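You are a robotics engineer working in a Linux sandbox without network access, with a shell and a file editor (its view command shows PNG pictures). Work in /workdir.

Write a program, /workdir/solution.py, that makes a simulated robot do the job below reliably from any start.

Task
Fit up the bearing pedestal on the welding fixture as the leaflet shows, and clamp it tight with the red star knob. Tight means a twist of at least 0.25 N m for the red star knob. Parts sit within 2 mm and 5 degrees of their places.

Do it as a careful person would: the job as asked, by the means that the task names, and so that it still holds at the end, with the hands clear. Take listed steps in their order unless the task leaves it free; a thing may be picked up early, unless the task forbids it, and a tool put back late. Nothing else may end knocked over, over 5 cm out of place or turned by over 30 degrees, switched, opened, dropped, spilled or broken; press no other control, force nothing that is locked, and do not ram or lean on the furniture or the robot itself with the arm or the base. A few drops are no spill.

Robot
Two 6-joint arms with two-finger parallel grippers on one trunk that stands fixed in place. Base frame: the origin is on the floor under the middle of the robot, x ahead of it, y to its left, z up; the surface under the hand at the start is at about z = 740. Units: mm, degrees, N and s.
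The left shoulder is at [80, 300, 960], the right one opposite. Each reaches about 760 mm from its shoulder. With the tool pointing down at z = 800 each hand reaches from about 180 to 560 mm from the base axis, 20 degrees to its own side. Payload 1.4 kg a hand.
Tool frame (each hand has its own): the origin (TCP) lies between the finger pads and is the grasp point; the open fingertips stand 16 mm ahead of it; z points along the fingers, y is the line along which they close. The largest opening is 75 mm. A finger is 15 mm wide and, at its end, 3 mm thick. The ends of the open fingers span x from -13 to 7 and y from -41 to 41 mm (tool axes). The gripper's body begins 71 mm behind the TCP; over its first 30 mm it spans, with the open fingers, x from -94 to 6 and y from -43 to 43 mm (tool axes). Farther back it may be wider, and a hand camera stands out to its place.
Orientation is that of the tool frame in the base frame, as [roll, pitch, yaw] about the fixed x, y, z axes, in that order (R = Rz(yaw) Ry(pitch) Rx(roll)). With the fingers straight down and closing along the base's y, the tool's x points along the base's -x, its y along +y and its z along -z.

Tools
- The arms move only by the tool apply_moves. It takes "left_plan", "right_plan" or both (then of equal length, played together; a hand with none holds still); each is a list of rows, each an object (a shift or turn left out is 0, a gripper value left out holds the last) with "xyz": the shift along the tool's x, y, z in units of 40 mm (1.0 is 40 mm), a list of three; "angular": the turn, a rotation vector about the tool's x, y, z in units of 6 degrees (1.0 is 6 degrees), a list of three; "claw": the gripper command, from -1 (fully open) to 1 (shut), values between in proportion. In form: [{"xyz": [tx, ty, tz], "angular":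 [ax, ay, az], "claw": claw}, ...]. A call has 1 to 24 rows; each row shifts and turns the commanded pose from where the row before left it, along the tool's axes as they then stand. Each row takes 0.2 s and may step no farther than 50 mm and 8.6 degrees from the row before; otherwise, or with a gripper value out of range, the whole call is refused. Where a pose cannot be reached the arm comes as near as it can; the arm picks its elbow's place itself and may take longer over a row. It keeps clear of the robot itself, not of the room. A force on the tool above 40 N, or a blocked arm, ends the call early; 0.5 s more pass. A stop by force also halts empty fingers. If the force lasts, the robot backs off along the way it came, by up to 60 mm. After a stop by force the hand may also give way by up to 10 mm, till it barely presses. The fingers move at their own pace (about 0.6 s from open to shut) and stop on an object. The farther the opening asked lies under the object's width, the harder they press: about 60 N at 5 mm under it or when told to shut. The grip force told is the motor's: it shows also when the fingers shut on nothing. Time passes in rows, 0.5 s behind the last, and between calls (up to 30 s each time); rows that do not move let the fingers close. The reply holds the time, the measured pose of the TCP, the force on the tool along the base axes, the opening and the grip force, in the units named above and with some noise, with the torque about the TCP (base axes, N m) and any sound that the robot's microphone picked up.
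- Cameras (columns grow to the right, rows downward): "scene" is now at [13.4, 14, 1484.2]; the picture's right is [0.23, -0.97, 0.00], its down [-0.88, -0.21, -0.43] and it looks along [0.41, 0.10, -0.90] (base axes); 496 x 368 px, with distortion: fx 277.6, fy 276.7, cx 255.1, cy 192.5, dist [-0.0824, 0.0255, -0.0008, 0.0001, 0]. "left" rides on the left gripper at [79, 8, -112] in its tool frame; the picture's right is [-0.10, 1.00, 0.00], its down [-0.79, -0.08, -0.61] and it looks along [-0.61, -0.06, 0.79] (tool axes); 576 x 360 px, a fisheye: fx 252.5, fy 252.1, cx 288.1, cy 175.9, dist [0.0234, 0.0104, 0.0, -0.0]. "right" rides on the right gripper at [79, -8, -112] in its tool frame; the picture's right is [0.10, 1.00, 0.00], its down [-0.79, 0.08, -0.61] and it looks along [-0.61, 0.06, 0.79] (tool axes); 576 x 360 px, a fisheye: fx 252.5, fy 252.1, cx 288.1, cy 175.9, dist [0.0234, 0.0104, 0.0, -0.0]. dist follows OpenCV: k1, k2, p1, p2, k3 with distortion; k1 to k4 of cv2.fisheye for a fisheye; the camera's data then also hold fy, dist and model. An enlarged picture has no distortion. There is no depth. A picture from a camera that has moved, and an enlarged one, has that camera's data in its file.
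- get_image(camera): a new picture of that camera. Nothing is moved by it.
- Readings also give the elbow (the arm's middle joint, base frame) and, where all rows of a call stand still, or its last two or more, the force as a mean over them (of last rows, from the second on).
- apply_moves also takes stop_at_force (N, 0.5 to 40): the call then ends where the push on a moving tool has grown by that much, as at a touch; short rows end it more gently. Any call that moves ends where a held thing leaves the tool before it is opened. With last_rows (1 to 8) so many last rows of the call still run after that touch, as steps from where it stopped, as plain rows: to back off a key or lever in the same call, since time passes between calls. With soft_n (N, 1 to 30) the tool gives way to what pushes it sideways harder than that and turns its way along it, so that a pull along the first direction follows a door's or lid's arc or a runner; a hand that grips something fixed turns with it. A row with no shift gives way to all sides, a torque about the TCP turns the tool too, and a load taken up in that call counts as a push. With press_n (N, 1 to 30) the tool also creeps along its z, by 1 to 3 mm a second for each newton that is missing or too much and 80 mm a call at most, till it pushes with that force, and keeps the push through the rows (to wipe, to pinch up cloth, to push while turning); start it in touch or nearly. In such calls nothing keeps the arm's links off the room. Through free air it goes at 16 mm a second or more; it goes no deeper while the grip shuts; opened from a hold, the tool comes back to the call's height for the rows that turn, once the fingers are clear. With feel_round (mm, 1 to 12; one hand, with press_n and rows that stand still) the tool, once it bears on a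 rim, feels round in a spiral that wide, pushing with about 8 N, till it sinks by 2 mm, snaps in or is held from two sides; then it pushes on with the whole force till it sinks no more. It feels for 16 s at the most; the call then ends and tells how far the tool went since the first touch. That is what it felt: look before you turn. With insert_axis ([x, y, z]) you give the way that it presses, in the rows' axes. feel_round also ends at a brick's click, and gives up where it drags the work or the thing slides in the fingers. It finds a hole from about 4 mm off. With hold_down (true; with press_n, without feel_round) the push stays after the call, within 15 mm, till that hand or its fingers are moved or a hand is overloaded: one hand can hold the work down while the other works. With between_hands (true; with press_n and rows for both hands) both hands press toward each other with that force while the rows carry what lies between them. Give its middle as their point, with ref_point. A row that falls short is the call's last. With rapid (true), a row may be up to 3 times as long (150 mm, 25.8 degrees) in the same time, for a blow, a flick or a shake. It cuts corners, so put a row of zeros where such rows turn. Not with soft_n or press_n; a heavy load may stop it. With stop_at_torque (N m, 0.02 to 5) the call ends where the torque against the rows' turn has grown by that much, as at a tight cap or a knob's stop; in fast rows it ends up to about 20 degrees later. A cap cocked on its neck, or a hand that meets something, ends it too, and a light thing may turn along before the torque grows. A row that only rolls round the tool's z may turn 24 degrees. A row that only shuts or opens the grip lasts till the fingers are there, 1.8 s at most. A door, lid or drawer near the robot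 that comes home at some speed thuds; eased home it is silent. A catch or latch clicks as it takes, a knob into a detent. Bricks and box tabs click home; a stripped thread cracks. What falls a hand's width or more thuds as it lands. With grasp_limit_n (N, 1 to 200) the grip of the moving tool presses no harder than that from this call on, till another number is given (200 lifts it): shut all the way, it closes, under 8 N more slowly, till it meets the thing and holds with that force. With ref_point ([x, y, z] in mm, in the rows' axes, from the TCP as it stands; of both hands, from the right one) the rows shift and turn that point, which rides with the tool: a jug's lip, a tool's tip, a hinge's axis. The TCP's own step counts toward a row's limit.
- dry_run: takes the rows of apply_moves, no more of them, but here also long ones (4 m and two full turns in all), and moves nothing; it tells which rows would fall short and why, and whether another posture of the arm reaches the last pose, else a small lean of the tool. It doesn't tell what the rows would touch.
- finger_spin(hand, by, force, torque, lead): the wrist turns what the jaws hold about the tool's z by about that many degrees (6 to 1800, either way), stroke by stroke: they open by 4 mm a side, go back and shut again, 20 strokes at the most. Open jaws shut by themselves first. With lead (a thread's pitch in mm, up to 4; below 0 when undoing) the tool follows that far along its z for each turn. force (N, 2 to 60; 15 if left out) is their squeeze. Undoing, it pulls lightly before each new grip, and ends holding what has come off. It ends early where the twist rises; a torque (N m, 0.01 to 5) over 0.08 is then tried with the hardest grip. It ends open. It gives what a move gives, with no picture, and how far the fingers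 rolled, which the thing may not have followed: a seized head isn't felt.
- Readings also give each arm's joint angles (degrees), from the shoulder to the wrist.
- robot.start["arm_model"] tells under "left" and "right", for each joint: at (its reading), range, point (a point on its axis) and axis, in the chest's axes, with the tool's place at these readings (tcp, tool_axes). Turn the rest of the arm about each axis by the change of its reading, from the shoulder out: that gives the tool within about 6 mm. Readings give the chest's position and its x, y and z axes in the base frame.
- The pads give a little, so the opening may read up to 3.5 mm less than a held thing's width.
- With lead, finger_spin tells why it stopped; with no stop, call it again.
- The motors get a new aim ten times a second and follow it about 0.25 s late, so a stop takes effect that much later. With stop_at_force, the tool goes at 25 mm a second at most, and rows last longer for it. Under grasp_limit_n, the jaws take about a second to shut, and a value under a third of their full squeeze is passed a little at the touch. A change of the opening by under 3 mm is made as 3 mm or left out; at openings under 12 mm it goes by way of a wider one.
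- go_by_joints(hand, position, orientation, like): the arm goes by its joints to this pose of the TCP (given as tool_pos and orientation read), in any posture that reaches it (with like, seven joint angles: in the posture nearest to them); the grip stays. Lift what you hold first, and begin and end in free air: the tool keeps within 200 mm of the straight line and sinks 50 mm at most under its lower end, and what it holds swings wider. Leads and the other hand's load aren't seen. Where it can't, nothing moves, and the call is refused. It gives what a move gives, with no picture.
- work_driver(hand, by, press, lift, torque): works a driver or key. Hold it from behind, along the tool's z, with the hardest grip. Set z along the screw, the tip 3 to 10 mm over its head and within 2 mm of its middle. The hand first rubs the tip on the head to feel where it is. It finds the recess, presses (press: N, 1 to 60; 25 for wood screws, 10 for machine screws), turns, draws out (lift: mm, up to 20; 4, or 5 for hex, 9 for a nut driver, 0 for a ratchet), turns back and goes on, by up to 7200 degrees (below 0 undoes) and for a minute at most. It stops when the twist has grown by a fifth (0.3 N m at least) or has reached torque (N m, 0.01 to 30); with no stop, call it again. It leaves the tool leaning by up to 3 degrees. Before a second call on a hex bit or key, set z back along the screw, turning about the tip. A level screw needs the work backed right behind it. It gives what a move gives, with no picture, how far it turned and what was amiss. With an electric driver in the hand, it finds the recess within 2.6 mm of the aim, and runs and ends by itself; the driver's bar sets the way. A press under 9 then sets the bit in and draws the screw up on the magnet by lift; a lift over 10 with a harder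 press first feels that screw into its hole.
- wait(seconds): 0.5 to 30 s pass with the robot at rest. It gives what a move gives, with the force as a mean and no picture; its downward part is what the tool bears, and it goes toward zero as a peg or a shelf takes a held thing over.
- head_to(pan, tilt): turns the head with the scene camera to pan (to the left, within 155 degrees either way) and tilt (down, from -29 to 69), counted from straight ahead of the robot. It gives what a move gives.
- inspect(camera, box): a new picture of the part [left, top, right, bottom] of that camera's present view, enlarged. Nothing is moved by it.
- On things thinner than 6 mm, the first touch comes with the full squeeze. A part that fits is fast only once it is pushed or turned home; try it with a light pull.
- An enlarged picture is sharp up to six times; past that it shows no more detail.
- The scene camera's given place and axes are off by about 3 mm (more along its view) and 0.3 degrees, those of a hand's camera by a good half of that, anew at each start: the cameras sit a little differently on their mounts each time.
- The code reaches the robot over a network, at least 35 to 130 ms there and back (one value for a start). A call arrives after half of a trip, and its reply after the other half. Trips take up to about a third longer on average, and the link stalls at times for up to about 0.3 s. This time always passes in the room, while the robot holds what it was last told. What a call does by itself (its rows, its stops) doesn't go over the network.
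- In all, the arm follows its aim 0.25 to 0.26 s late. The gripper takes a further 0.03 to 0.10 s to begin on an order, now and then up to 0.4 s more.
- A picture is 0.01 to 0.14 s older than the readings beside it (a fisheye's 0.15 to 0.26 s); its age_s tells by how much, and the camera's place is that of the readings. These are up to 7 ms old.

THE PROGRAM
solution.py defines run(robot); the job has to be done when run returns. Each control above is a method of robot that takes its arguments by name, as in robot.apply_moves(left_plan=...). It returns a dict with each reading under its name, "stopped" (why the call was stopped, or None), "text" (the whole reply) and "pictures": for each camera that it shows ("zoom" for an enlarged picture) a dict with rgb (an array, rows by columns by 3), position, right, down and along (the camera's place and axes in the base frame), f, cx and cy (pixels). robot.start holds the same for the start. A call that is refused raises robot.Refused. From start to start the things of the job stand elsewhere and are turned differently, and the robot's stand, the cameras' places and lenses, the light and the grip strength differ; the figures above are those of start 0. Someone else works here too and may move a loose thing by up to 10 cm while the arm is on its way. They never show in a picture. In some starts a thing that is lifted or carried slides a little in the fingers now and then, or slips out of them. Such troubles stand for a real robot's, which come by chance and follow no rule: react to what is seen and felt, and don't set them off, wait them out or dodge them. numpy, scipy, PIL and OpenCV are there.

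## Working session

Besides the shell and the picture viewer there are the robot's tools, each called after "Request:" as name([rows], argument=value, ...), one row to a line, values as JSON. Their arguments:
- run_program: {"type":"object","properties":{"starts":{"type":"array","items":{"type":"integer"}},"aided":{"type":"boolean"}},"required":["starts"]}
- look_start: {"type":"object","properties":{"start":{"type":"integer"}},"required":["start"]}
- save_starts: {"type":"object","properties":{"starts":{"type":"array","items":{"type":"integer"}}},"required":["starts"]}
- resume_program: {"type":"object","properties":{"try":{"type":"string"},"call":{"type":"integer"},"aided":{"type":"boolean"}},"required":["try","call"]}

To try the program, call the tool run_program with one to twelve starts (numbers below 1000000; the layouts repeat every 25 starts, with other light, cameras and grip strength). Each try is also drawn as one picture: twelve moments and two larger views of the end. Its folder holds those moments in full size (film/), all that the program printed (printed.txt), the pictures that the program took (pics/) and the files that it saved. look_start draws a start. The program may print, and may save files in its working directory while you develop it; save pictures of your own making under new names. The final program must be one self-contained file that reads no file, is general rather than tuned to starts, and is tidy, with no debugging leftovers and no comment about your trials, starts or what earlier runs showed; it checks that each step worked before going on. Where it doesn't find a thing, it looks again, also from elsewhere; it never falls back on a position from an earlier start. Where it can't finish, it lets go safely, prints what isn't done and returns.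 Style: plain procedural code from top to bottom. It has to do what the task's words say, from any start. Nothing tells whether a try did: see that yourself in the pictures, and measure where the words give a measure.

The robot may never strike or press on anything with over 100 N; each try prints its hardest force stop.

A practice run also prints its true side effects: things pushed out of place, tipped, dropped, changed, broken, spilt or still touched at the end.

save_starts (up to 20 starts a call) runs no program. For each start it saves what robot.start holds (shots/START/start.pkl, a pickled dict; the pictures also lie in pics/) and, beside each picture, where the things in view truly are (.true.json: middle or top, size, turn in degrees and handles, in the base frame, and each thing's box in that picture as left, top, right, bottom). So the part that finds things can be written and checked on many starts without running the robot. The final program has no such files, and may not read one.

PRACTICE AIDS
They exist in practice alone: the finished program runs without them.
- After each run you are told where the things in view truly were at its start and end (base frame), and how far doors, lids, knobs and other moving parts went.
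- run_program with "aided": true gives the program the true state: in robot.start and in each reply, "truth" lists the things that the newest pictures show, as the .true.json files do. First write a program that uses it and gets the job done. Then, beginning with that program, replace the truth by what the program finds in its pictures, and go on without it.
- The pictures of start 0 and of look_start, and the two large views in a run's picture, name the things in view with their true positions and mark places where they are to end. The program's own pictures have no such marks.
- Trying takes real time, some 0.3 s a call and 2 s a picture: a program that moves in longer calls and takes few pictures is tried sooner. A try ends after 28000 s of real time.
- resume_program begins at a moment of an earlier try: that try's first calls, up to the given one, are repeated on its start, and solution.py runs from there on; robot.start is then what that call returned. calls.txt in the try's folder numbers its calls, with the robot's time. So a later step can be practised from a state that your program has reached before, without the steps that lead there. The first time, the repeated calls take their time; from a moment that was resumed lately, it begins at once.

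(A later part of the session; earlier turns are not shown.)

```bash
cd /workdir/dev; cat seek.py job.py knob.py top.py
```

```text
# ---------------------------------------------------------------- looking for things

AREA = ((200, 720), (-660, 560))
FIXTURE_HEIGHT = 35.5


def survey(robot):
    """A sharp picture of the whole work area from the head, and the camera's pose."""
    for hand in SIDE:
        park(robot, hand)
    take_in(robot.head_to(pan=0, tilt=58))
    lens = robot.get_image(camera="scene")["pictures"]["scene"]
    eye = camera_pose(lens)
    tiles = [close_up(robot, "scene", lens, eye, [(x + a, y + b, TABLE) for a in (-155, 155) for b in (-225, 225)])
             for x in (330, 590) for y in (360, -50, -460)]
    return stitched(tiles), eye


def spot(name, pic, eye):
    """Looks for a thing in a picture and notes where it stands, with the plates that wait in it."""
    waiting = {part: home for part, home in HOMES.get(name, {}).items() if part not in where}
    model = MODEL[name] + [solid for part, home in waiting.items() for solid in placed(MODEL[part], home)]
    level = FIXTURE_HEIGHT if name == "fixture" else 0.0
    merit, T = find_on_table(pic, eye, model, COLOUR[name], PERIOD[name], pose((0, 0, level)), solids_except(), AREA)
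    say('spot', name, round(merit, 2), None if T is None else np.r_[T[:3, 3], yaw_of(T)])
    if merit > 0.72:
        yaw = (yaw_of(T) + 180) % 180 - 180 if name == "fixture" else yaw_of(T)
        T = flat_pose(T[0, 3], T[1, 3], TABLE + level, yaw)
        believe(name, T, spread_of((3, 3, 0.4), (0.1, 0.1, 1.5)) * (name != "fixture"))
        for part, home in waiting.items():
            believe(part, T @ home, spread_of((3, 3, 0.4), (2.5 if name == "rack" else 0.1, 0.1, 1.5)))


def find_everything(robot):
    pic, eye = survey(robot)
    for name in ("fixture", "rack", "rest", "pin holder", "tip holder", "tray", "knob", "pad", "first pin", "second pin", "boss"):
        spot(name, pic, eye)


def seek(robot, name):
    pic, eye = survey(robot)
    spot(name, pic, eye)
    if name not in where:
        raise Setback(f"the {name} is nowhere to be seen")
# ---------------------------------------------------------------- handling the parts

# How far the arm gives, unseen by its readings, for each newton that presses on the tool.
GIVE = 0.12


def height_over(T, target):
    return T[2, 3] - target[2, 3]


def line_up(robot, hand, point, goal, tolerance):
    """Brings a frame that rides with the tool to its goal, going by the readings."""
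    goal = leaned(hand, goal, point)
    for _ in range(4):
        miss = gap(true_tool(hand) @ point, goal)
        if norm(miss[:2]) < tolerance and abs(miss[2]) < 1.5 and norm(miss[3:]) < 1.2:
            break
        glide(robot, hand, shifted(true_tool(hand, aim_of(hand)) @ point, miss) @ inv(point), 6)


def work_down(robot, hand, point, target, rim, bottom, pecks=()):
    """Lowers a frame that rides with the tool past a rim to a height over its target. Tells whether it got there.

    Where it catches, it is lifted and tried again a little to the side, once for each number in pecks."""
    arm, pecks, idle, way = arms[hand], list(pecks), 0, []
    lead = gap(true_tool(hand) @ point, true_tool(hand, aim_of(hand)) @ point)
    height, aimed_at, limit = height_over(true_tool(hand) @ point, target), target, 5.0

    def tool_for(level):
        return shifted(leaned(hand, raised(aimed_at, level), point), lead) @ inv(point)

    for _ in range(40):
        level = max(height - (6 if height > rim - 3 or idle else 10), bottom - 0.5 - 2 * idle)
        if steer(robot, hand, line_to(hand, [*way, tool_for(level)], 2.5), touching=True):
            raise Setback(f"the {hand} hand was stopped on its way down")
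        now, push, way = true_tool(hand) @ point, arm["force"][2], []
        before, height = height, height_over(now, target) + GIVE * max(push, 0)
        idle = idle + 1 if height > before - 1.5 else 0
        caught = push > limit or idle > 2
        miss = gap(now, leaned(hand, raised(aimed_at, height_over(now, target)), point))
        say('    down', round(height, 1), 'done' if height < bottom + (2.5 if caught or idle else 1.2) else f'stuck {int(caught)}', 'miss', miss[[0, 1, 5]], 'lead', lead[:3], 'F', arm['force'])
        if height < bottom + (2.5 if caught or idle else 1.2):
            return True
        if caught and not pecks:
            break
        if caught:
            way.append(tool_for(height + 9))
        lead = (lead + np.r_[0.7 * miss[:2], 0 if caught else 0.8 * (level - height), 0.5 * miss[3:]]).clip(-7, 7)
        if caught:
            k, idle, limit = pecks.pop(0), 0, limit + 1.5
            aimed_at = pose(0.65 * np.sqrt(k) * np.array([np.cos(2.4 * k), np.sin(2.4 * k), 0])) @ target
            way.append(tool_for(height + 9))
    return False


def take_hold(robot, name, plan):
    hand, arm = plan["hand"], arms[plan["hand"]]
    set_opening(robot, hand, 0)
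    say('gripped', name, arm['opening'], gap(true_tool(hand), where[name] @ plan["tool"]))
    if not 0.6 * plan["width"] < arm["opening"] < plan["width"] + 3:
        raise Setback(f"the fingers missed the {name}")
    held = inv(true_tool(hand)) @ where[name]
    arm.update(holds=name, grip=dict(plan, width=arm["opening"]))
    believe(name, held, spread_of(1.5, (1.5, 3, 1.5), inv(held)))


def let_go(robot, hand):
    """Eases a firm push, and opens the fingers."""
    arm, name = arms[hand], arms[hand]["holds"]
    if arm["force"][2] > 8:
        eased_off = raised(true_tool(hand, aim_of(hand)), min(arm["force"][2] / 2 - 2.5, 5))
        steer(robot, hand, line_to(hand, [eased_off], 3))
    T = place_of(name)
    set_opening(robot, hand, arm["grip"]["opening"])
    arm.update(holds=None, aim=None)
    believe(name, T, spread_of(1.0, 1.0))


def check_grip(robot, hand, others=None, focus=None):
    """Looks at how a part lies in the hand, and at other things."""
    name = arms[hand]["holds"]
    found = look(robot, hand, {**(others or {}), name: sliding(name)}, focus)
    if found[name] is False and not look(robot, hand, {name: sliding(name)})[name]:
        raise Setback(f"the {name} does not show in the hand")


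def pick(robot, name, plan):
    hand, grip = plan["hand"], plan["tool"]
    top = np.vstack([corners_of(solid) for solid in MODEL[name]])[:, 2].max() - plan["tips"]
    park(robot, "left" if hand == "right" else "right")
    travel(robot, hand, raised(where[name] @ grip, LIFT), plan["opening"])
    make_out(robot, hand, name, SHOVED)
    travel(robot, hand, raised(where[name] @ grip, top + 14))
    for attempt in range(3):
        if look(robot, hand, {name: SHOVED})[name] is False:
            raise Setback(f"the {name} has moved")
        work_down(robot, hand, np.eye(4), where[name] @ grip, top, top + 4)
        if work_down(robot, hand, np.eye(4), where[name] @ grip, top, 0, range(2 * attempt, 2 * attempt + 2)):
            break
        glide(robot, hand, raised(where[name] @ grip, top + 14))
    else:
        raise Setback(f"the fingers did not get round the {name}")
    line_up(robot, hand, np.eye(4), where[name] @ grip, 2.0)
    take_hold(robot, name, plan)
    glide(robot, hand, raised(true_tool(hand), LIFT), 6)
    check_grip(robot, hand)


def misfit(name):
    """How far a part is from its seat: sideways, in height, and in degrees."""
    miss = inv(where["fixture"] @ SEATS[name]) @ place_of(name)
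    askew = abs((yaw_of(miss) + 90) % 180 - 90) if PERIOD[name] == 180 else 0.0
    return np.array([norm(miss[:2, 3]), abs(miss[2, 3]), max(lean_of(miss), askew)])


def seated(name):
    return name in where and (misfit(name) < (4.5, 2.5, 4.5)).all()


def seat_of(name, height):
    """A part's seat, as the parts that take it up at that height really stand."""
    seat = where["fixture"] @ SEATS[name]
    hosts = [host for host, below in HOSTS.get(name, {}).items() if height <= below]
    seen = [gap(seat, min((where[host] @ T @ inv(SEATS[host]) @ SEATS[name] for T in alike(host)),
                          key=lambda T: norm(gap(seat, T)))) for host in hosts]
    return shifted(seat, np.mean(seen, 0) * (1, 1, 0, 0, 0, 1)) if seen else seat


def sight(robot, name, plan, rim):
    """Looks at a held part over a rim on the way to its seat, and tells its pose in that seat."""
    focus = np.vstack([outline_of(name, T, 8) for T in (place_of(name), raised(seat_of(name, rim), rim - 5))])
    hosts = {host: LEANING if host in SIDE_PLATES else None for host in HOSTS.get(name, {})}
    check_grip(robot, plan["hand"], {"fixture": None, **hosts}, focus)
    for host in hosts:
        if host in SIDE_PLATES and name == "first web" and not seated(host):
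            raise Setback(f"the {host} leans")
    target = seat_of(name, rim) @ inv(where["fixture"] @ SEATS[name]) @ plan["target"]
    say('  over', name, rim, gap(place_of(name), raised(target, rim)))
    return target


def come_over(robot, name, plan, rim):
    """Brings a held part down to just over a rim, and tells its pose in its seat."""
    target = sight(robot, name, plan, rim)
    if height_over(place_of(name), target) < rim + 7:
        return target
    work_down(robot, plan["hand"], where[name], target, rim, rim + 4.5)
    return sight(robot, name, plan, rim)


def withdraw(robot, hand):
    """Lets go, rises, and looks at how the part stands."""
    name = arms[hand]["holds"]
    let_go(robot, hand)
    glide(robot, hand, raised(true_tool(hand), LIFT), 5)
    make_out(robot, hand, name, UNSETTLED + LEANING * (name in SIDE_PLATES))


def put_in(robot, name, plan):
    hand, rims = plan["hand"], RIMS[name]
    travel(robot, hand, raised(plan["target"], rims[0] + 16) @ inv(where[name]))
    for rim, bottom in zip(rims, [r + 4.5 for r in rims[1:]] + [0]):
        for attempt in range(6):
            target = come_over(robot, name, plan, rim)
            if work_down(robot, hand, where[name], target, rim, bottom, range(3 * attempt, 3 * attempt + 3)):
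                if bottom > 0:
                    break
                check_grip(robot, hand, {"fixture": None})
                if height_over(place_of(name), target) < 3:
                    break
            glide(robot, hand, raised(true_tool(hand), 13), 5)
        else:
            raise Setback(f"the {name} would not go in")
    withdraw(robot, hand)


def put_down(robot, hand, target):
    """Sets a held part on the table, on the rest, or into its slot in the rack."""
    name = arms[hand]["holds"]
    slot = 14.0 if name in HOMES["rack"] else 0.0
    travel(robot, hand, raised(target, slot + 18) @ inv(where[name]))
    check_grip(robot, hand)
    work_down(robot, hand, where[name], target, slot, slot + 5)
    work_down(robot, hand, where[name], target, slot, -1.5, range(12 if slot else 0))
    withdraw(robot, hand)
# ---------------------------------------------------------------- the knob

# The twist to tighten to, in N m as read: the task's 0.25 with room for the friction in the readings.
TWIST = 0.7


def turn_knob(robot, hand, angle, pace, sink=0.0, **options):
    """Turns the held knob clockwise about the stud."""
    axis, start = where["fixture"], true_tool(hand, aim_of(hand))
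    n = int(np.ceil(angle / pace))
    poses = [raised(axis @ flat_pose(0, 0, 0, -angle * k / n) @ inv(axis) @ start, -sink * k / n) for k in range(1, n + 1)]
    return steer(robot, hand, list(joints_to_reach(hand, np.array(poses))[0]), touching=True, **options)


def knob_height(hand):
    return height_over(place_of("knob"), where["fixture"] @ SEATS["knob"]) + GIVE * arms[hand]["force"][2]


def holds_fast(robot, hand):
    """Tries the knob with a light pull."""
    low = knob_height(hand)
    for _ in range(8):
        steer(robot, hand, line_to(hand, [raised(true_tool(hand, aim_of(hand)), 3)], 3), touching=True)
        say('  pull', round(low, 1), round(knob_height(hand), 1), arms[hand]['force'])
        if knob_height(hand) > low + 5:
            return False
        if arms[hand]["force"][2] < -10:
            break
    return True


def start_knob(robot, plan):
    """Sets the knob on the stud and turns it till the thread has taken."""
    hand, rim = plan["hand"], RIMS["knob"][0]
    for _ in range(5):
        travel(robot, hand, raised(plan["target"], rim + 16) @ inv(where["knob"]))
        target = come_over(robot, "knob", plan, rim)
        work_down(robot, hand, where["knob"], target, rim, rim - 6)
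        say('  on stud', knob_height(hand), gap(place_of("knob"), target))
        turn_knob(robot, hand, 60, 4, 1.0)
        if holds_fast(robot, hand):
            return
    raise Setback("the knob's thread would not take")


def plan_stroke(hands):
    """The grip on the knob from which one of these hands can turn it farthest and best, and how far that is."""
    options, maps = [g for g in GRIPS["knob"] if g["opening"] > 60], clearance_maps("knob")
    cost = np.array([access(hand, where["knob"] @ ALL_ROUND, options, 0, maps) for hand in hands])
    worst = np.maximum.accumulate([np.roll(cost, k, 1)[:, ::6] for k in range(13)])
    merit = np.minimum(np.arange(13), np.arange(13) / 2 + 3)[:, None, None, None] - worst - [g["cost"] for g in options]
    merit[0] = -np.inf
    if not np.isfinite(merit.max()):
        raise Setback("the knob cannot be turned")
    steps, h, start, k = np.unravel_index(merit.argmax(), merit.shape)
    return dict(options[k], hand=hands[h], tool=ALL_ROUND[6 * start] @ options[k]["tool"], angle=10.0 * steps)


def tighten(robot, hand):
    """Turns on in small steps. Tells whether the knob holds against a firm twist and lags behind the aim."""
    firm = 0
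    for _ in range(12):
        turn_knob(robot, hand, 3, 1)
        lag = gap(true_tool(hand, aim_of(hand)), true_tool(hand))[5]
        say('    twist', arms[hand]['torque'], 'lag', round(lag, 1))
        firm = firm + 1 if arms[hand]["torque"][2] > TWIST and lag > 2.5 else 0
        if firm == 2:
            return True
    return False


def screw_down(robot):
    """Turns the knob, stroke by stroke, till it is tight."""
    plan = plan_stroke(list(SIDE))
    hand = plan["hand"]
    park(robot, "left" if hand == "right" else "right")
    travel(robot, hand, raised(where["knob"] @ plan["tool"], 30), plan["opening"])
    for stroke in range(60):
        if stroke % 2 == 0 and not look(robot, hand, {"fixture": None, "knob": spread_of((0.1, 0.1, 1), (0.1, 0.1, 8))})["knob"]:
            raise Setback("the knob does not show on the stud")
        glide(robot, hand, where["knob"] @ plan["tool"])
        line_up(robot, hand, np.eye(4), where["knob"] @ plan["tool"], 1.5)
        say('  stroke', stroke, hand, 'h', round(misfit("knob")[1], 2), describe(true_tool(hand)), plan['angle'])
        height, before = where["knob"][2, 3], yaw_of(where["knob"])
        take_hold(robot, "knob", plan)
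        stopped = turn_knob(robot, hand, plan["angle"], 5, plan["angle"] / 240, stop_at_torque=0.35)
        if stopped and tighten(robot, hand):
            withdraw(robot, hand)
            return
        let_go(robot, hand)
        yaw = yaw_of(where["knob"])
        T = flat_pose(*where["fixture"][:2, 3], height - (before - yaw) % 360 / 240, yaw)
        believe("knob", T, spread_of((0.3, 0.3, 0.5), (0.3, 0.3, 2)))
        plan = plan_stroke([hand])
    raise Setback("the knob would not come tight")
# ---------------------------------------------------------------- the job

STEPS = [*SEATS, "tightening"]
fitted = []


def share_out_pins():
    """Gives each pin the hole that it is easier to take it to."""
    pins, costs = ("first pin", "second pin"), []
    for _ in range(2):
        costs.append(sum(min(best_transfer(pin, GRIPS[pin], clearance_maps(pin))["cost"], 50) for pin in pins))
        if len(costs) == 1 or costs[0] < costs[1]:
            where[pins[0]], where[pins[1]] = where[pins[1]], where[pins[0]]


def fit(robot, name):
    """Takes a part to its place, or a step nearer to it. Tells whether it is in its place."""
    if name == "tightening":
        screw_down(robot)
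        say('SEATED?', name, misfit("knob"))
        return True
    if name not in where:
        seek(robot, name)
    plan = plan_transfer(name)
    if not np.isfinite(plan["cost"]):
        raise Setback(f"the {name} cannot be reached")
    say('PLAN', name, plan['hand'], describe(where[name] @ plan['tool']), describe(plan['target'] @ plan['tool']), round(plan['cost'], 1), plan['tips'], plan['opening'], plan['direct'], where[name][:3, 3])
    pick(robot, name, plan)
    if not plan["direct"]:
        put_down(robot, plan["hand"], plan["target"])
        return False
    if name == "knob":
        start_knob(robot, plan)
        withdraw(robot, plan["hand"])
        return True
    put_in(robot, name, plan)
    say('SEATED?', name, misfit(name), (inv(where["fixture"] @ SEATS[name]) @ where[name])[:3, 3])
    if not seated(name):
        raise Setback(f"the {name} does not sit right")
    return True


def free_hands(robot):
    """After a setback: sets down what is still held, and lifts the hands clear."""
    for hand, arm in arms.items():
        name = arm["holds"]
        if name and arm["opening"] < arm["grip"]["width"] - 3:
            print(f"The {name} has slipped out of the fingers.")
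            arm["holds"] = None
            del where[name]
        elif name in fitted:
            withdraw(robot, hand)
        elif name:
            target = resting_place(hand)
            if target is None:
                raise Setback("still holding")
            put_down(robot, hand, target)
        elif not arm["parked"]:
            set_opening(robot, hand, min(arm["opening"] + 4, 75))
            glide(robot, hand, raised(true_tool(hand), LIFT), 6)


def assemble(robot):
    for _ in range(32):
        if "first web" not in fitted:
            fitted[:] = [name for name in fitted if name not in SIDE_PLATES or seated(name)]
        name = next((name for name in STEPS if name not in fitted), None)
        if name is None:
            return
        try:
            if fit(robot, name):
                fitted.append(name)
        except Setback as setback:
            print(f"Trying again: {setback}.")
            free_hands(robot)


def run(robot):
    begin_tracking(robot.start)
    try:
        find_everything(robot)
        for hand in SIDE:
            calibrate(robot, hand)
            park(robot, hand)
        if "first pin" in where and "second pin" in where:
            share_out_pins()
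        assemble(robot)
        for hand in SIDE:
            park(robot, hand)
    except (Setback, robot.Refused) as setback:
        print(f"Giving up: {setback}.")
    print("Not done:", [name for name in STEPS if name not in fitted])
```

```bash
cd /workdir/dev; cat dbg.py ev.sh show.sh cases.py off.py lib.py names.py vm.py pp.py ins.py; cat /tmp/t.py /tmp/s.py
```

```text
# ================= development only
import pickle, time
np.set_printoptions(precision=2, suppress=True, linewidth=200)
D = dict(n=0, log=[], t=0, calls=0, verbose=1, shots=[])
def describe(T):
    z=T[:3,2];y=T[:3,1];h=np.degrees(np.arctan2(-y[0],y[1]));t=np.degrees(np.arctan2(z[0]*np.cos(np.radians(h))+z[1]*np.sin(np.radians(h)),-z[2]));return round(h),round(t)
def say(*a, hush=False):
    if not hush: print(f"[{D['calls']}]", *a)
class Spy:
    def __init__(s, robot): s.r = robot; s.start = robot.start; s.Refused = robot.Refused
    def __getattr__(s, k):
        def call(**kw):
            r = getattr(s.r, k)(**kw); D['calls'] += k != 'dry_run'; D['last'] = r
            if k not in ('get_image', 'inspect'): D.setdefault('trace', []).append((D['calls'], k, kw, {a: b for a, b in r.items() if a not in ('pictures', 'truth')}))
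            if r.get('stopped'): say('STOP', r['stopped'])
            if k not in ('get_image', 'inspect', 'dry_run'):
                D['moved'] = r
                for w in ('thud', 'click', 'crack', 'sound', 'heard'):
                    if w in r['text']: say('SOUND', [l for l in r['text'].split('\n') if w in l]); break
            return r
        return call
_observe = observe
def observe(hand, name, pics, upset=None):
    if len(pics) > 1:
        D['log'].append(dict(call=D['calls'], hand=hand, name=name, upset=upset, where=dict(where), doubt=doubt.astype(np.float32),
            arms={h: {k: (v.copy() if hasattr(v, 'copy') else v) for k, v in a.items() if k != 'lens'} for h, a in arms.items()},
            pic=(pics[0]['position'], pics[0]['f'], pics[0]['cx'])))
    found = _observe(hand, name, pics, upset)
    if found is None: say('  hidden', name, hush=len(pics) < 2)
    if len(pics) > 1:
        pic, eye = pics[0], true_camera(hand); S = inv(eye) @ place_of(name)
        if 'dbg' not in pic: pic['dbg'] = (255 * (pic['rgb'] / 255.) ** .7).astype(np.uint8); pic['no'] = D['calls']
        for u in project(pic, carry(S, visible_edges(pic, MODEL[name], S, screens_for(name, eye), 4.0)[0])):
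            pic['dbg'][int(round(u[1])), int(round(u[0]))] = (0, 255, 0) if found else (255, 0, 0)
        cv2.imwrite(f"v{pic['no']:04d}.jpg", pic['dbg'][::-1, ::-1, ::-1], [1, 92])
    return found
def checkpoint(tag, extra=None):
    pickle.dump((arms, where, doubt, D['calls'], list(fitted)), open(f'cp_{D["calls"]}.pkl', 'wb')); say('CHECKPOINT', tag, 't', round(D['moved']['t']), 'real', round(time.time() - D['t0']))
def restore(path):
    a, w, d, D['calls'], f = pickle.load(open(path, 'rb')); arms.update(a); where.update(w); doubt[:] = d; fitted[:] = f
D['t0'] = time.time()
_fit = fit
def fit(robot, name):
    if 'moved' in D: checkpoint(name)
    D['fails'] = D.get('fails', 0) + 1
    if D['fails'] > len(fitted) + 4 + D.get('spare', 0): raise SystemError('too many')
    return _fit(robot, name)
_survey = survey
def survey(robot):
    pic, eye = _survey(robot); pickle.dump((pic, eye, dict(where)), open(f'survey_{D["calls"]}.pkl', 'wb')); return pic, eye
_run = run
def run(robot):
    robot = Spy(robot)
    try:
        if RESUME:
            restore(RESUME); assemble(robot)
            for hand in SIDE: park(robot, hand)
        else: _run(robot)
    except SystemError as e: print('ABORT', e)
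    finally: pickle.dump(D['log'], open('looks.pkl', 'wb')); pickle.dump(D.get('trace'), open('trace.pkl', 'wb'))
    print('.' * 3000, 'END', D['calls'], 'real', round(time.time() - D['t0']), 'fitted', len(fitted))
RESUME = None
#!/bin/bash
# events per start of a run
for d in /workdir/runs/$1_start*; do echo "=== ${d##*/}"; grep -E 'Trying|Giving|STOP|SOUND|ABORT|slipped|Traceback|Error|Not done|FOUND' $d/printed.txt | grep -v 'torque against' | cut -c1-${2:-130} | uniq; done
show () 
{ 
    echo "=== $1";
    awk -v a=$2 -v b=$3 '{ if (match($0,/^\[[0-9]+\]/)) n=substr($0,2,RLENGTH-2)+0; if (n>=a && n<=b) print }' runs/$1/printed.txt | grep -v '^\.\.\.' | cut -c1-${4:-150}
}
import glob
def nth(run,k): return sorted(glob.glob(f'/workdir/runs/{run}/survey_*.pkl'),key=lambda f:int(f.split('_')[-1][:-4]))[k]
CASES=[('025_start13',1,'first pin',(594,67,753)),('025_start15',1,'foot plate',(463,217,762)),('025_start29',1,'foot plate',(423,216,763)),
('027_start12',1,'foot plate',(457,-56,763)),('027_start14',1,'second side plate',(422,1,788)),('027_start16',1,'second pin',(222,-302,752)),
('027_start18',1,'boss',(385,243,751)),('027_start18',2,'pad',(241,-218,745)),('027_start51',1,'foot plate',(374,219,763)),('027_start57',1,'second side plate',(560,-259,775)),
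('027_start55',1,'pad',(589,-192,745)),('027_start55',2,'knob',(375,106,753))]
# offline: the library plus loaders for a run's pictures
import re,glob,json,pickle,time
_s=''.join(open(f'/workdir/dev/{f}.py').read()+'\n\n' for f in 'head geo edge models kin track find plan move seek job knob top'.split())
def say(*a,**k): pass
exec(_s)
import sys; sys.path.insert(0,'/workdir/dev')
from mont import mont,gam
np.set_printoptions(precision=2,suppress=True,linewidth=200)
def load_pic(f):
    p=json.load(open(f[:-4]+'.json')); p['rgb']=cv2.imread(f)[:,:,::-1].copy(); return p
def restore(path):
    a,w,d,n,f=pickle.load(open(path,'rb'))[:5]; arms.update(a); where.clear(); where.update(w); doubt[:]=d; fitted[:]=f
def overlay(pic,model,S,scr=(),im=None,col=(0,255,0)):
    im=gam(pic['rgb'],.7) if im is None else im
    for u in project(pic,carry(S,visible_edges(pic,model,S,scr,3.0)[0])): im[int(round(u[1])),int(round(u[0]))]=col
    return im
def describe(T):
    z=T[:3,2];y=T[:3,1];h=np.degrees(np.arctan2(-y[0],y[1]));t=np.degrees(np.arctan2(z[0]*np.cos(np.radians(h))+z[1]*np.sin(np.radians(h)),-z[2]));return round(h),round(t)
exec(open('/workdir/dev/meas.py').read()); exec(open('/workdir/dev/layouts.py').read())
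for _f in 'models kin find track plan'.split(): exec(open(f'/workdir/dev/{_f}.py').read())
TN={'fixture':('fixture',0),'rack':('plate holder',0),'rest':('plate rest',0),'pin holder':('pin holder',0),'tip holder':('tip holder',0),'tray':('scrap tray',0),'knob':('red star knob',0),'pad':('copper clamp pad',0),'first pin':('locating pin',0),'second pin':('locating pin',1),'boss':('turned boss',0),'foot plate':('foot plate',0),'top plate':('top plate',0),'first side plate':('side plate',1),'second side plate':('side plate',0),'first web':('cross web',1),'second web':('cross web',0)}
def setup(i):
    begin_tracking(pickle.load(open(f'/workdir/shots/{i}/start.pkl','rb')));lay=layout(i)
    for n,(k,j) in TN.items():
        if k in lay and j<len(lay[k]): where[n]=lay[k][j]
    arms['right']['error'][:12]=[-14,0,0,0,0,-.5,0,0,0,-2.6,-2.7,-4]
    arms['left']['error'][:12]=[4,0,-5,0,-1,0,0,0,0,.9,.5,0]
def describe(T):
    z=T[:3,2];y=T[:3,1];h=np.degrees(np.arctan2(-y[0],y[1]));t=np.degrees(np.arctan2(z[0]*np.cos(np.radians(h))+z[1]*np.sin(np.radians(h)),-z[2]));return round(h),round(t)
import ast,builtins,sys
t=ast.parse(open('/workdir/solution.py').read())
defined=set(dir(builtins));used={}
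for n in ast.walk(t):
    if isinstance(n,(ast.FunctionDef,ast.ClassDef)): defined.add(n.name)
    if isinstance(n,ast.arg): defined.add(n.arg)
    if isinstance(n,ast.alias): defined.add((n.asname or n.name).split('.')[0])
    if isinstance(n,ast.ExceptHandler) and n.name: defined.add(n.name)
    if isinstance(n,ast.Name):
        if isinstance(n.ctx,ast.Load): used[n.id]=n.lineno
        else: defined.add(n.id)
print('undefined',[u for u in used if u not in defined])
top=[n.name for n in t.body if isinstance(n,ast.FunctionDef)]+[x.id for n in t.body if isinstance(n,ast.Assign) for a in n.targets for x in ast.walk(a) if isinstance(x,ast.Name)]
print('unused',[n for n in top if n not in used])
import sys,glob,cv2
sys.path.insert(0,'/workdir/dev')
from mont import mont
# usage: vm.py RUN:calls [RUN:calls ...] cols width
ims=[];labels=[]
for spec in sys.argv[1:-2]:
    d,calls=spec.split(':'); d=d.replace('_','_start') if 'start' not in d else d
    fs=sorted(glob.glob(f'/workdir/runs/{d}/v*.jpg'))
    for w in calls.split(','):
        f=min(fs,key=lambda f:abs(int(f.split('/v')[-1][:-4])-int(w))); ims.append(cv2.imread(f)[:,:,::-1]); labels.append(d.split('start')[1]+':'+f[-8:-4])
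mont(ims,min(len(ims),int(sys.argv[-2])),w=int(sys.argv[-1]),labels=labels)
# usage: pp.py RUN_start call [call..] : the raw pictures returned by those calls
import sys,glob,cv2
sys.path.insert(0,'/workdir/dev')
from mont import mont,gam
def files(d):
    fs=sorted(glob.glob(f'/workdir/runs/{d}/pics/*.png'),key=lambda f:int(f.split('/')[-1].split('_')[0]))
    fs=[f for f in fs if not f.split('/')[-1].startswith('000')]
    calls=[int(l.split()[0]) for l in open(f'/workdir/runs/{d}/calls.txt') if l.split()[3] in('get_image','inspect')]
    return dict(zip(calls[::-1],fs[::-1]))
if __name__=='__main__':
    d=sys.argv[1].replace('_','_start'); F=files(d); ims=[]
    for c in map(int,sys.argv[2:]):
        k=min(F,key=lambda n:abs(n-c)); im=cv2.imread(F[k])[:,:,::-1]; ims.append(gam(im if 'scene' in F[k] else im[::-1,::-1],.75)); print(k,F[k])
    mont(ims,min(3,len(ims)),w=500)
import re,glob,sys
for f in sorted(glob.glob(f'/workdir/runs/{sys.argv[1]}*/printed.txt')):
    print(f.split('/')[-2]); out=''
    for l in open(f):
        m=re.match(r'\[(\d+)\] PLAN (.*?) (left|right) (\(.*?\)) (\(.*?\))',l)
        if m:
            if out: print(out[:330])
            n=m.group(2); out=f" {m.group(1)} {''.join(w[0] for w in n.split()) if ' ' in n else n} {m.group(3)[0]}{m.group(5).replace(' ','')}:"
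        if 'gripped' in l and 'knob' not in l: out+=' G'
        if ' over ' in l and not out.endswith('|'): out+=' |'
        m=re.match(r'\[\d+\]\s+down (\S+) (stuck \d+|done).*\[([^\]]*)\]\s*$',l)
        if m:
            fz=float(m.group(3).split()[2]); s=m.group(2)
            if s!='stuck 0' or fz>7: out+=f" {float(m.group(1)):.0f}{'*' if s[-1] in '123456789' else '.' if s=='done' else ''}/{fz:.0f}"
        if 'Trying' in l: out+=' !!'+l[14:50].strip()
    print(out[:330])
exec(open('/workdir/dev/lib.py').read());import time
for i in map(int,sys.argv[1:]):
    setup(i);out='';t0=time.time()
    for n in SEATS:
        if n not in where: out+=n+' ?; ';continue
        for k in range(2):
            p=plan_transfer(n)
            if not np.isfinite(p['cost']): out+=n+' FAIL; ';break
            out+=f"{''.join(w[0] for w in n.split()) if ' ' in n else n}:{p['hand'][0]}{describe(p['tool'])[1]}/{p['cost']:.0f}{'F' if p['width']==6 else ''}{'' if p['direct'] else '>>'} "
            if p['direct']: break
            where[n]=p['target']
        where[n]=where['fixture']@SEATS[n]
    print(i,where['fixture'][:2,3],round(time.time()-t0),out)
exec(open('/workdir/dev/off.py').read())
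out=[]
def say(*a): out.append(f"{a[1][:7]} {a[2]}")
for i in (1,3,4,5,7,8):
    f=sorted(glob.glob(f'/workdir/runs/024_start{i}/survey_*.pkl'),key=lambda f:int(f.split('_')[-1][:-4]))[0]
    pic,eye,_=pickle.load(open(f,'rb')); where.clear(); out.clear(); t=time.time()
    for name in ("fixture", "rack", "rest", "pin holder", "tip holder", "tray", "knob", "pad", "first pin", "second pin", "boss"): spot(name,pic,eye)
    fp=[]
    for n in ('first pin','boss','pad','knob','top plate','foot plate'):
        m,T=find_on_table(pic,eye,MODEL[n],COLOUR[n],PERIOD[n],np.eye(4),solids_except(),AREA); fp.append(f"{n[:5]} {m:.2f}")
    print(i,' '.join(out),'| false:',' '.join(fp),round(time.time()-t))
```

```bash
cd /workdir; cp -r dev dev_027; cat shots/2/pics/*scene*.true.json 2>/dev/null | head -c 1800; ls shots/2 shots/2/pics; cat dev/mont.py; cat runs/027_start51/printed.txt | grep -n -B12 -A6 'left the tool' | cut -c1-170
```

```text
{"time_s": 0.0, "things": [{"name": "locating pin", "centre": [348.0, -413.0, 762.0], "size": [24.0, 24.0, 44.0], "yaw": 132.0, "tilt": 0, "foot_top_z": [740.0, 784.0], "box": [371, 242, 379, 250]}, {"name": "locating pin", "centre": [337.0, -106.0, 762.0], "size": [24.0, 24.0, 44.0], "yaw": 115.0, "tilt": 0, "foot_top_z": [740.0, 784.0], "box": [288, 242, 295, 249]}, {"name": "foot plate", "centre": [453.0, 272.0, 763.0], "size": [128.0, 58.0, 6.0], "yaw": -70.0, "tilt": 0, "foot_top_z": [760.0, 766.0], "box": [178, 201, 212, 222]}, {"name": "top plate", "centre": [544.0, 305.0, 763.0], "size": [80.0, 58.0, 6.0], "yaw": -70.0, "tilt": 0, "foot_top_z": [760.0, 766.0], "box": [182, 185, 202, 199]}, {"name": "side plate", "centre": [544.0, -271.0, 774.0], "size": [96.0, 6.0, 59.0], "yaw": -96.0, "tilt": 0, "foot_top_z": [745.0, 804.0], "box": [318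, 192, 339, 202]}, {"name": "cross web", "centre": [452.0, -261.0, 769.0], "size": [58.0, 6.0, 48.0], "yaw": -96.0, "tilt": 0, "foot_top_z": [745.0, 793.0], "box": [322, 213, 340, 221]}, {"name": "side plate", "centre": [590.0, -276.0, 774.0], "size": [96.0, 6.0, 59.0], "yaw": -96.0, "tilt": 0, "foot_top_z": [745.0, 804.0], "box": [318, 184, 338, 193]}, {"name": "cross web", "centre": [498.0, -266.0, 769.0], "size": [58.0, 6.0, 48.0], "yaw": -96.0, "tilt": 0, "foot_top_z": [745.0, 793.0], "box": [322, 203, 339, 211]}, {"name": "turned boss", "centre": [308.0, 248.0, 751.0], "size": [34.0, 34.0, 22.0], "yaw": -155.0, "tilt": 0, "foot_top_z": [740.0, 761.0], "box": [188, 242, 198, 253]}, {"name": "copper clamp pad", "centre": [622.0, 113.0, 745.0], "size": [40.0, 40.0, 10.0], "yaw": 56.0, "tilt": 0, "foot_top_z": [740.0, 750.0], "box": [235, 178, 244, 186]}, {"name": "red star knob", "centre": [627.0, -83.0, 753.0], "size": [46.0, shots/2:
pics
start.pkl

shots/2/pics:
000_left.json
000_left.png
000_left.true.json
000_right.json
000_right.png
000_right.true.json
000_scene.json
000_scene.png
000_scene.true.json
import sys,pickle,cv2,numpy as np
def mont(ims,cols=3,w=None,out='/tmp/a.png',labels=None):
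    w=w or max(i.shape[1] for i in ims)
    ims=[cv2.resize(i,(w,int(round(i.shape[0]*w/i.shape[1]))),interpolation=cv2.INTER_AREA if w<i.shape[1] else cv2.INTER_CUBIC) for i in ims]
    h=max(i.shape[0] for i in ims)
    rows=-(-len(ims)//cols)
    M=np.zeros((rows*h,cols*w,3),np.uint8)
    for k,i in enumerate(ims):
        i=i.copy()
        cv2.putText(i,str(labels[k] if labels else k),(3,14),0,.45,(255,255,0),1)
        M[k//cols*h:k//cols*h+i.shape[0],k%cols*w:k%cols*w+w]=i
    cv2.imwrite(out,M[:,:,::-1])
def gam(i,g=.6): return (255*(i/255.)**g).astype(np.uint8)
if __name__=='__main__':
    L=pickle.load(open(sys.argv[1],'rb'))
    idx=[int(a) for a in sys.argv[2].split(',')]
    mont([gam(L[i]['pic']['rgb'],.75) for i in idx],int(sys.argv[3]) if len(sys.argv)>3 else 3,out=sys.argv[4] if len(sys.argv)>4 else '/tmp/a.png',labels=idx)
95-[143]   see right second pin 0.84 [-1.46  0.2  -0.09 -0.03  0.51 -0.  ] 
96-[143] SEATED? second pin [1.11 0.36 0.64] [-0.98 -0.52  0.36]
97-[143] CHECKPOINT foot plate t 257 real 349
98-[143] PLAN foot plate left (-66, 30) (-90, 30) 3.5 -7 72 True [372.98 220.51 760.  ]
99-[153]   see left foot plate 0.8 [ 2.03 -0.04  0.34  0.13  0.01  0.02] 
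100-[156]   see left foot plate 0.81 [ 0.16 -0.27  0.46  0.04 -0.02  0.01] 
101-[157]     down 20.7 stuck 0 miss [0.57 1.82 0.56] lead [-0.25 -0.45 -0.34] F [-2.18  0.59  2.12]
102-[158]     down 16.7 done miss [0.18 1.67 0.56] lead [ 0.15  0.83 -0.18] F [-1.4  -0.18  2.51]
103-[159]     down 11.8 stuck 0 miss [-0.9   0.74 -0.08] lead [ 0.33  2.49 -0.09] F [-0.03 -0.01  2.75]
104-[160]     down 6.0 stuck 0 miss [ 0.39  0.76 -0.14] lead [-0.31  3.01 -1.19] F [0.09 0.5  2.98]
105-[161]     down -0.8 done miss [-0.03 -0.31 -0.32] lead [-0.04  3.54 -1.34] F [-0.12 -0.45  3.05]
106-[162] gripped foot plate 57.9 [ 0.21  0.03  1.64  0.14 -0.04 -0.29]
107:[163] STOP stopped in row 9 (left hand): the held thing left the tool; the commanded pose is now the measured one
108-Trying again: the left hand met something.
109-The foot plate has slipped out of the fingers.
110-[163] CHECKPOINT foot plate t 295 real 385
111-[174] spot foot plate 0.64 [716.55 -67.12 740.04  -0.59]
112-Trying again: the foot plate is nowhere to be seen.
113-[174] CHECKPOINT foot plate t 305 real 400
```

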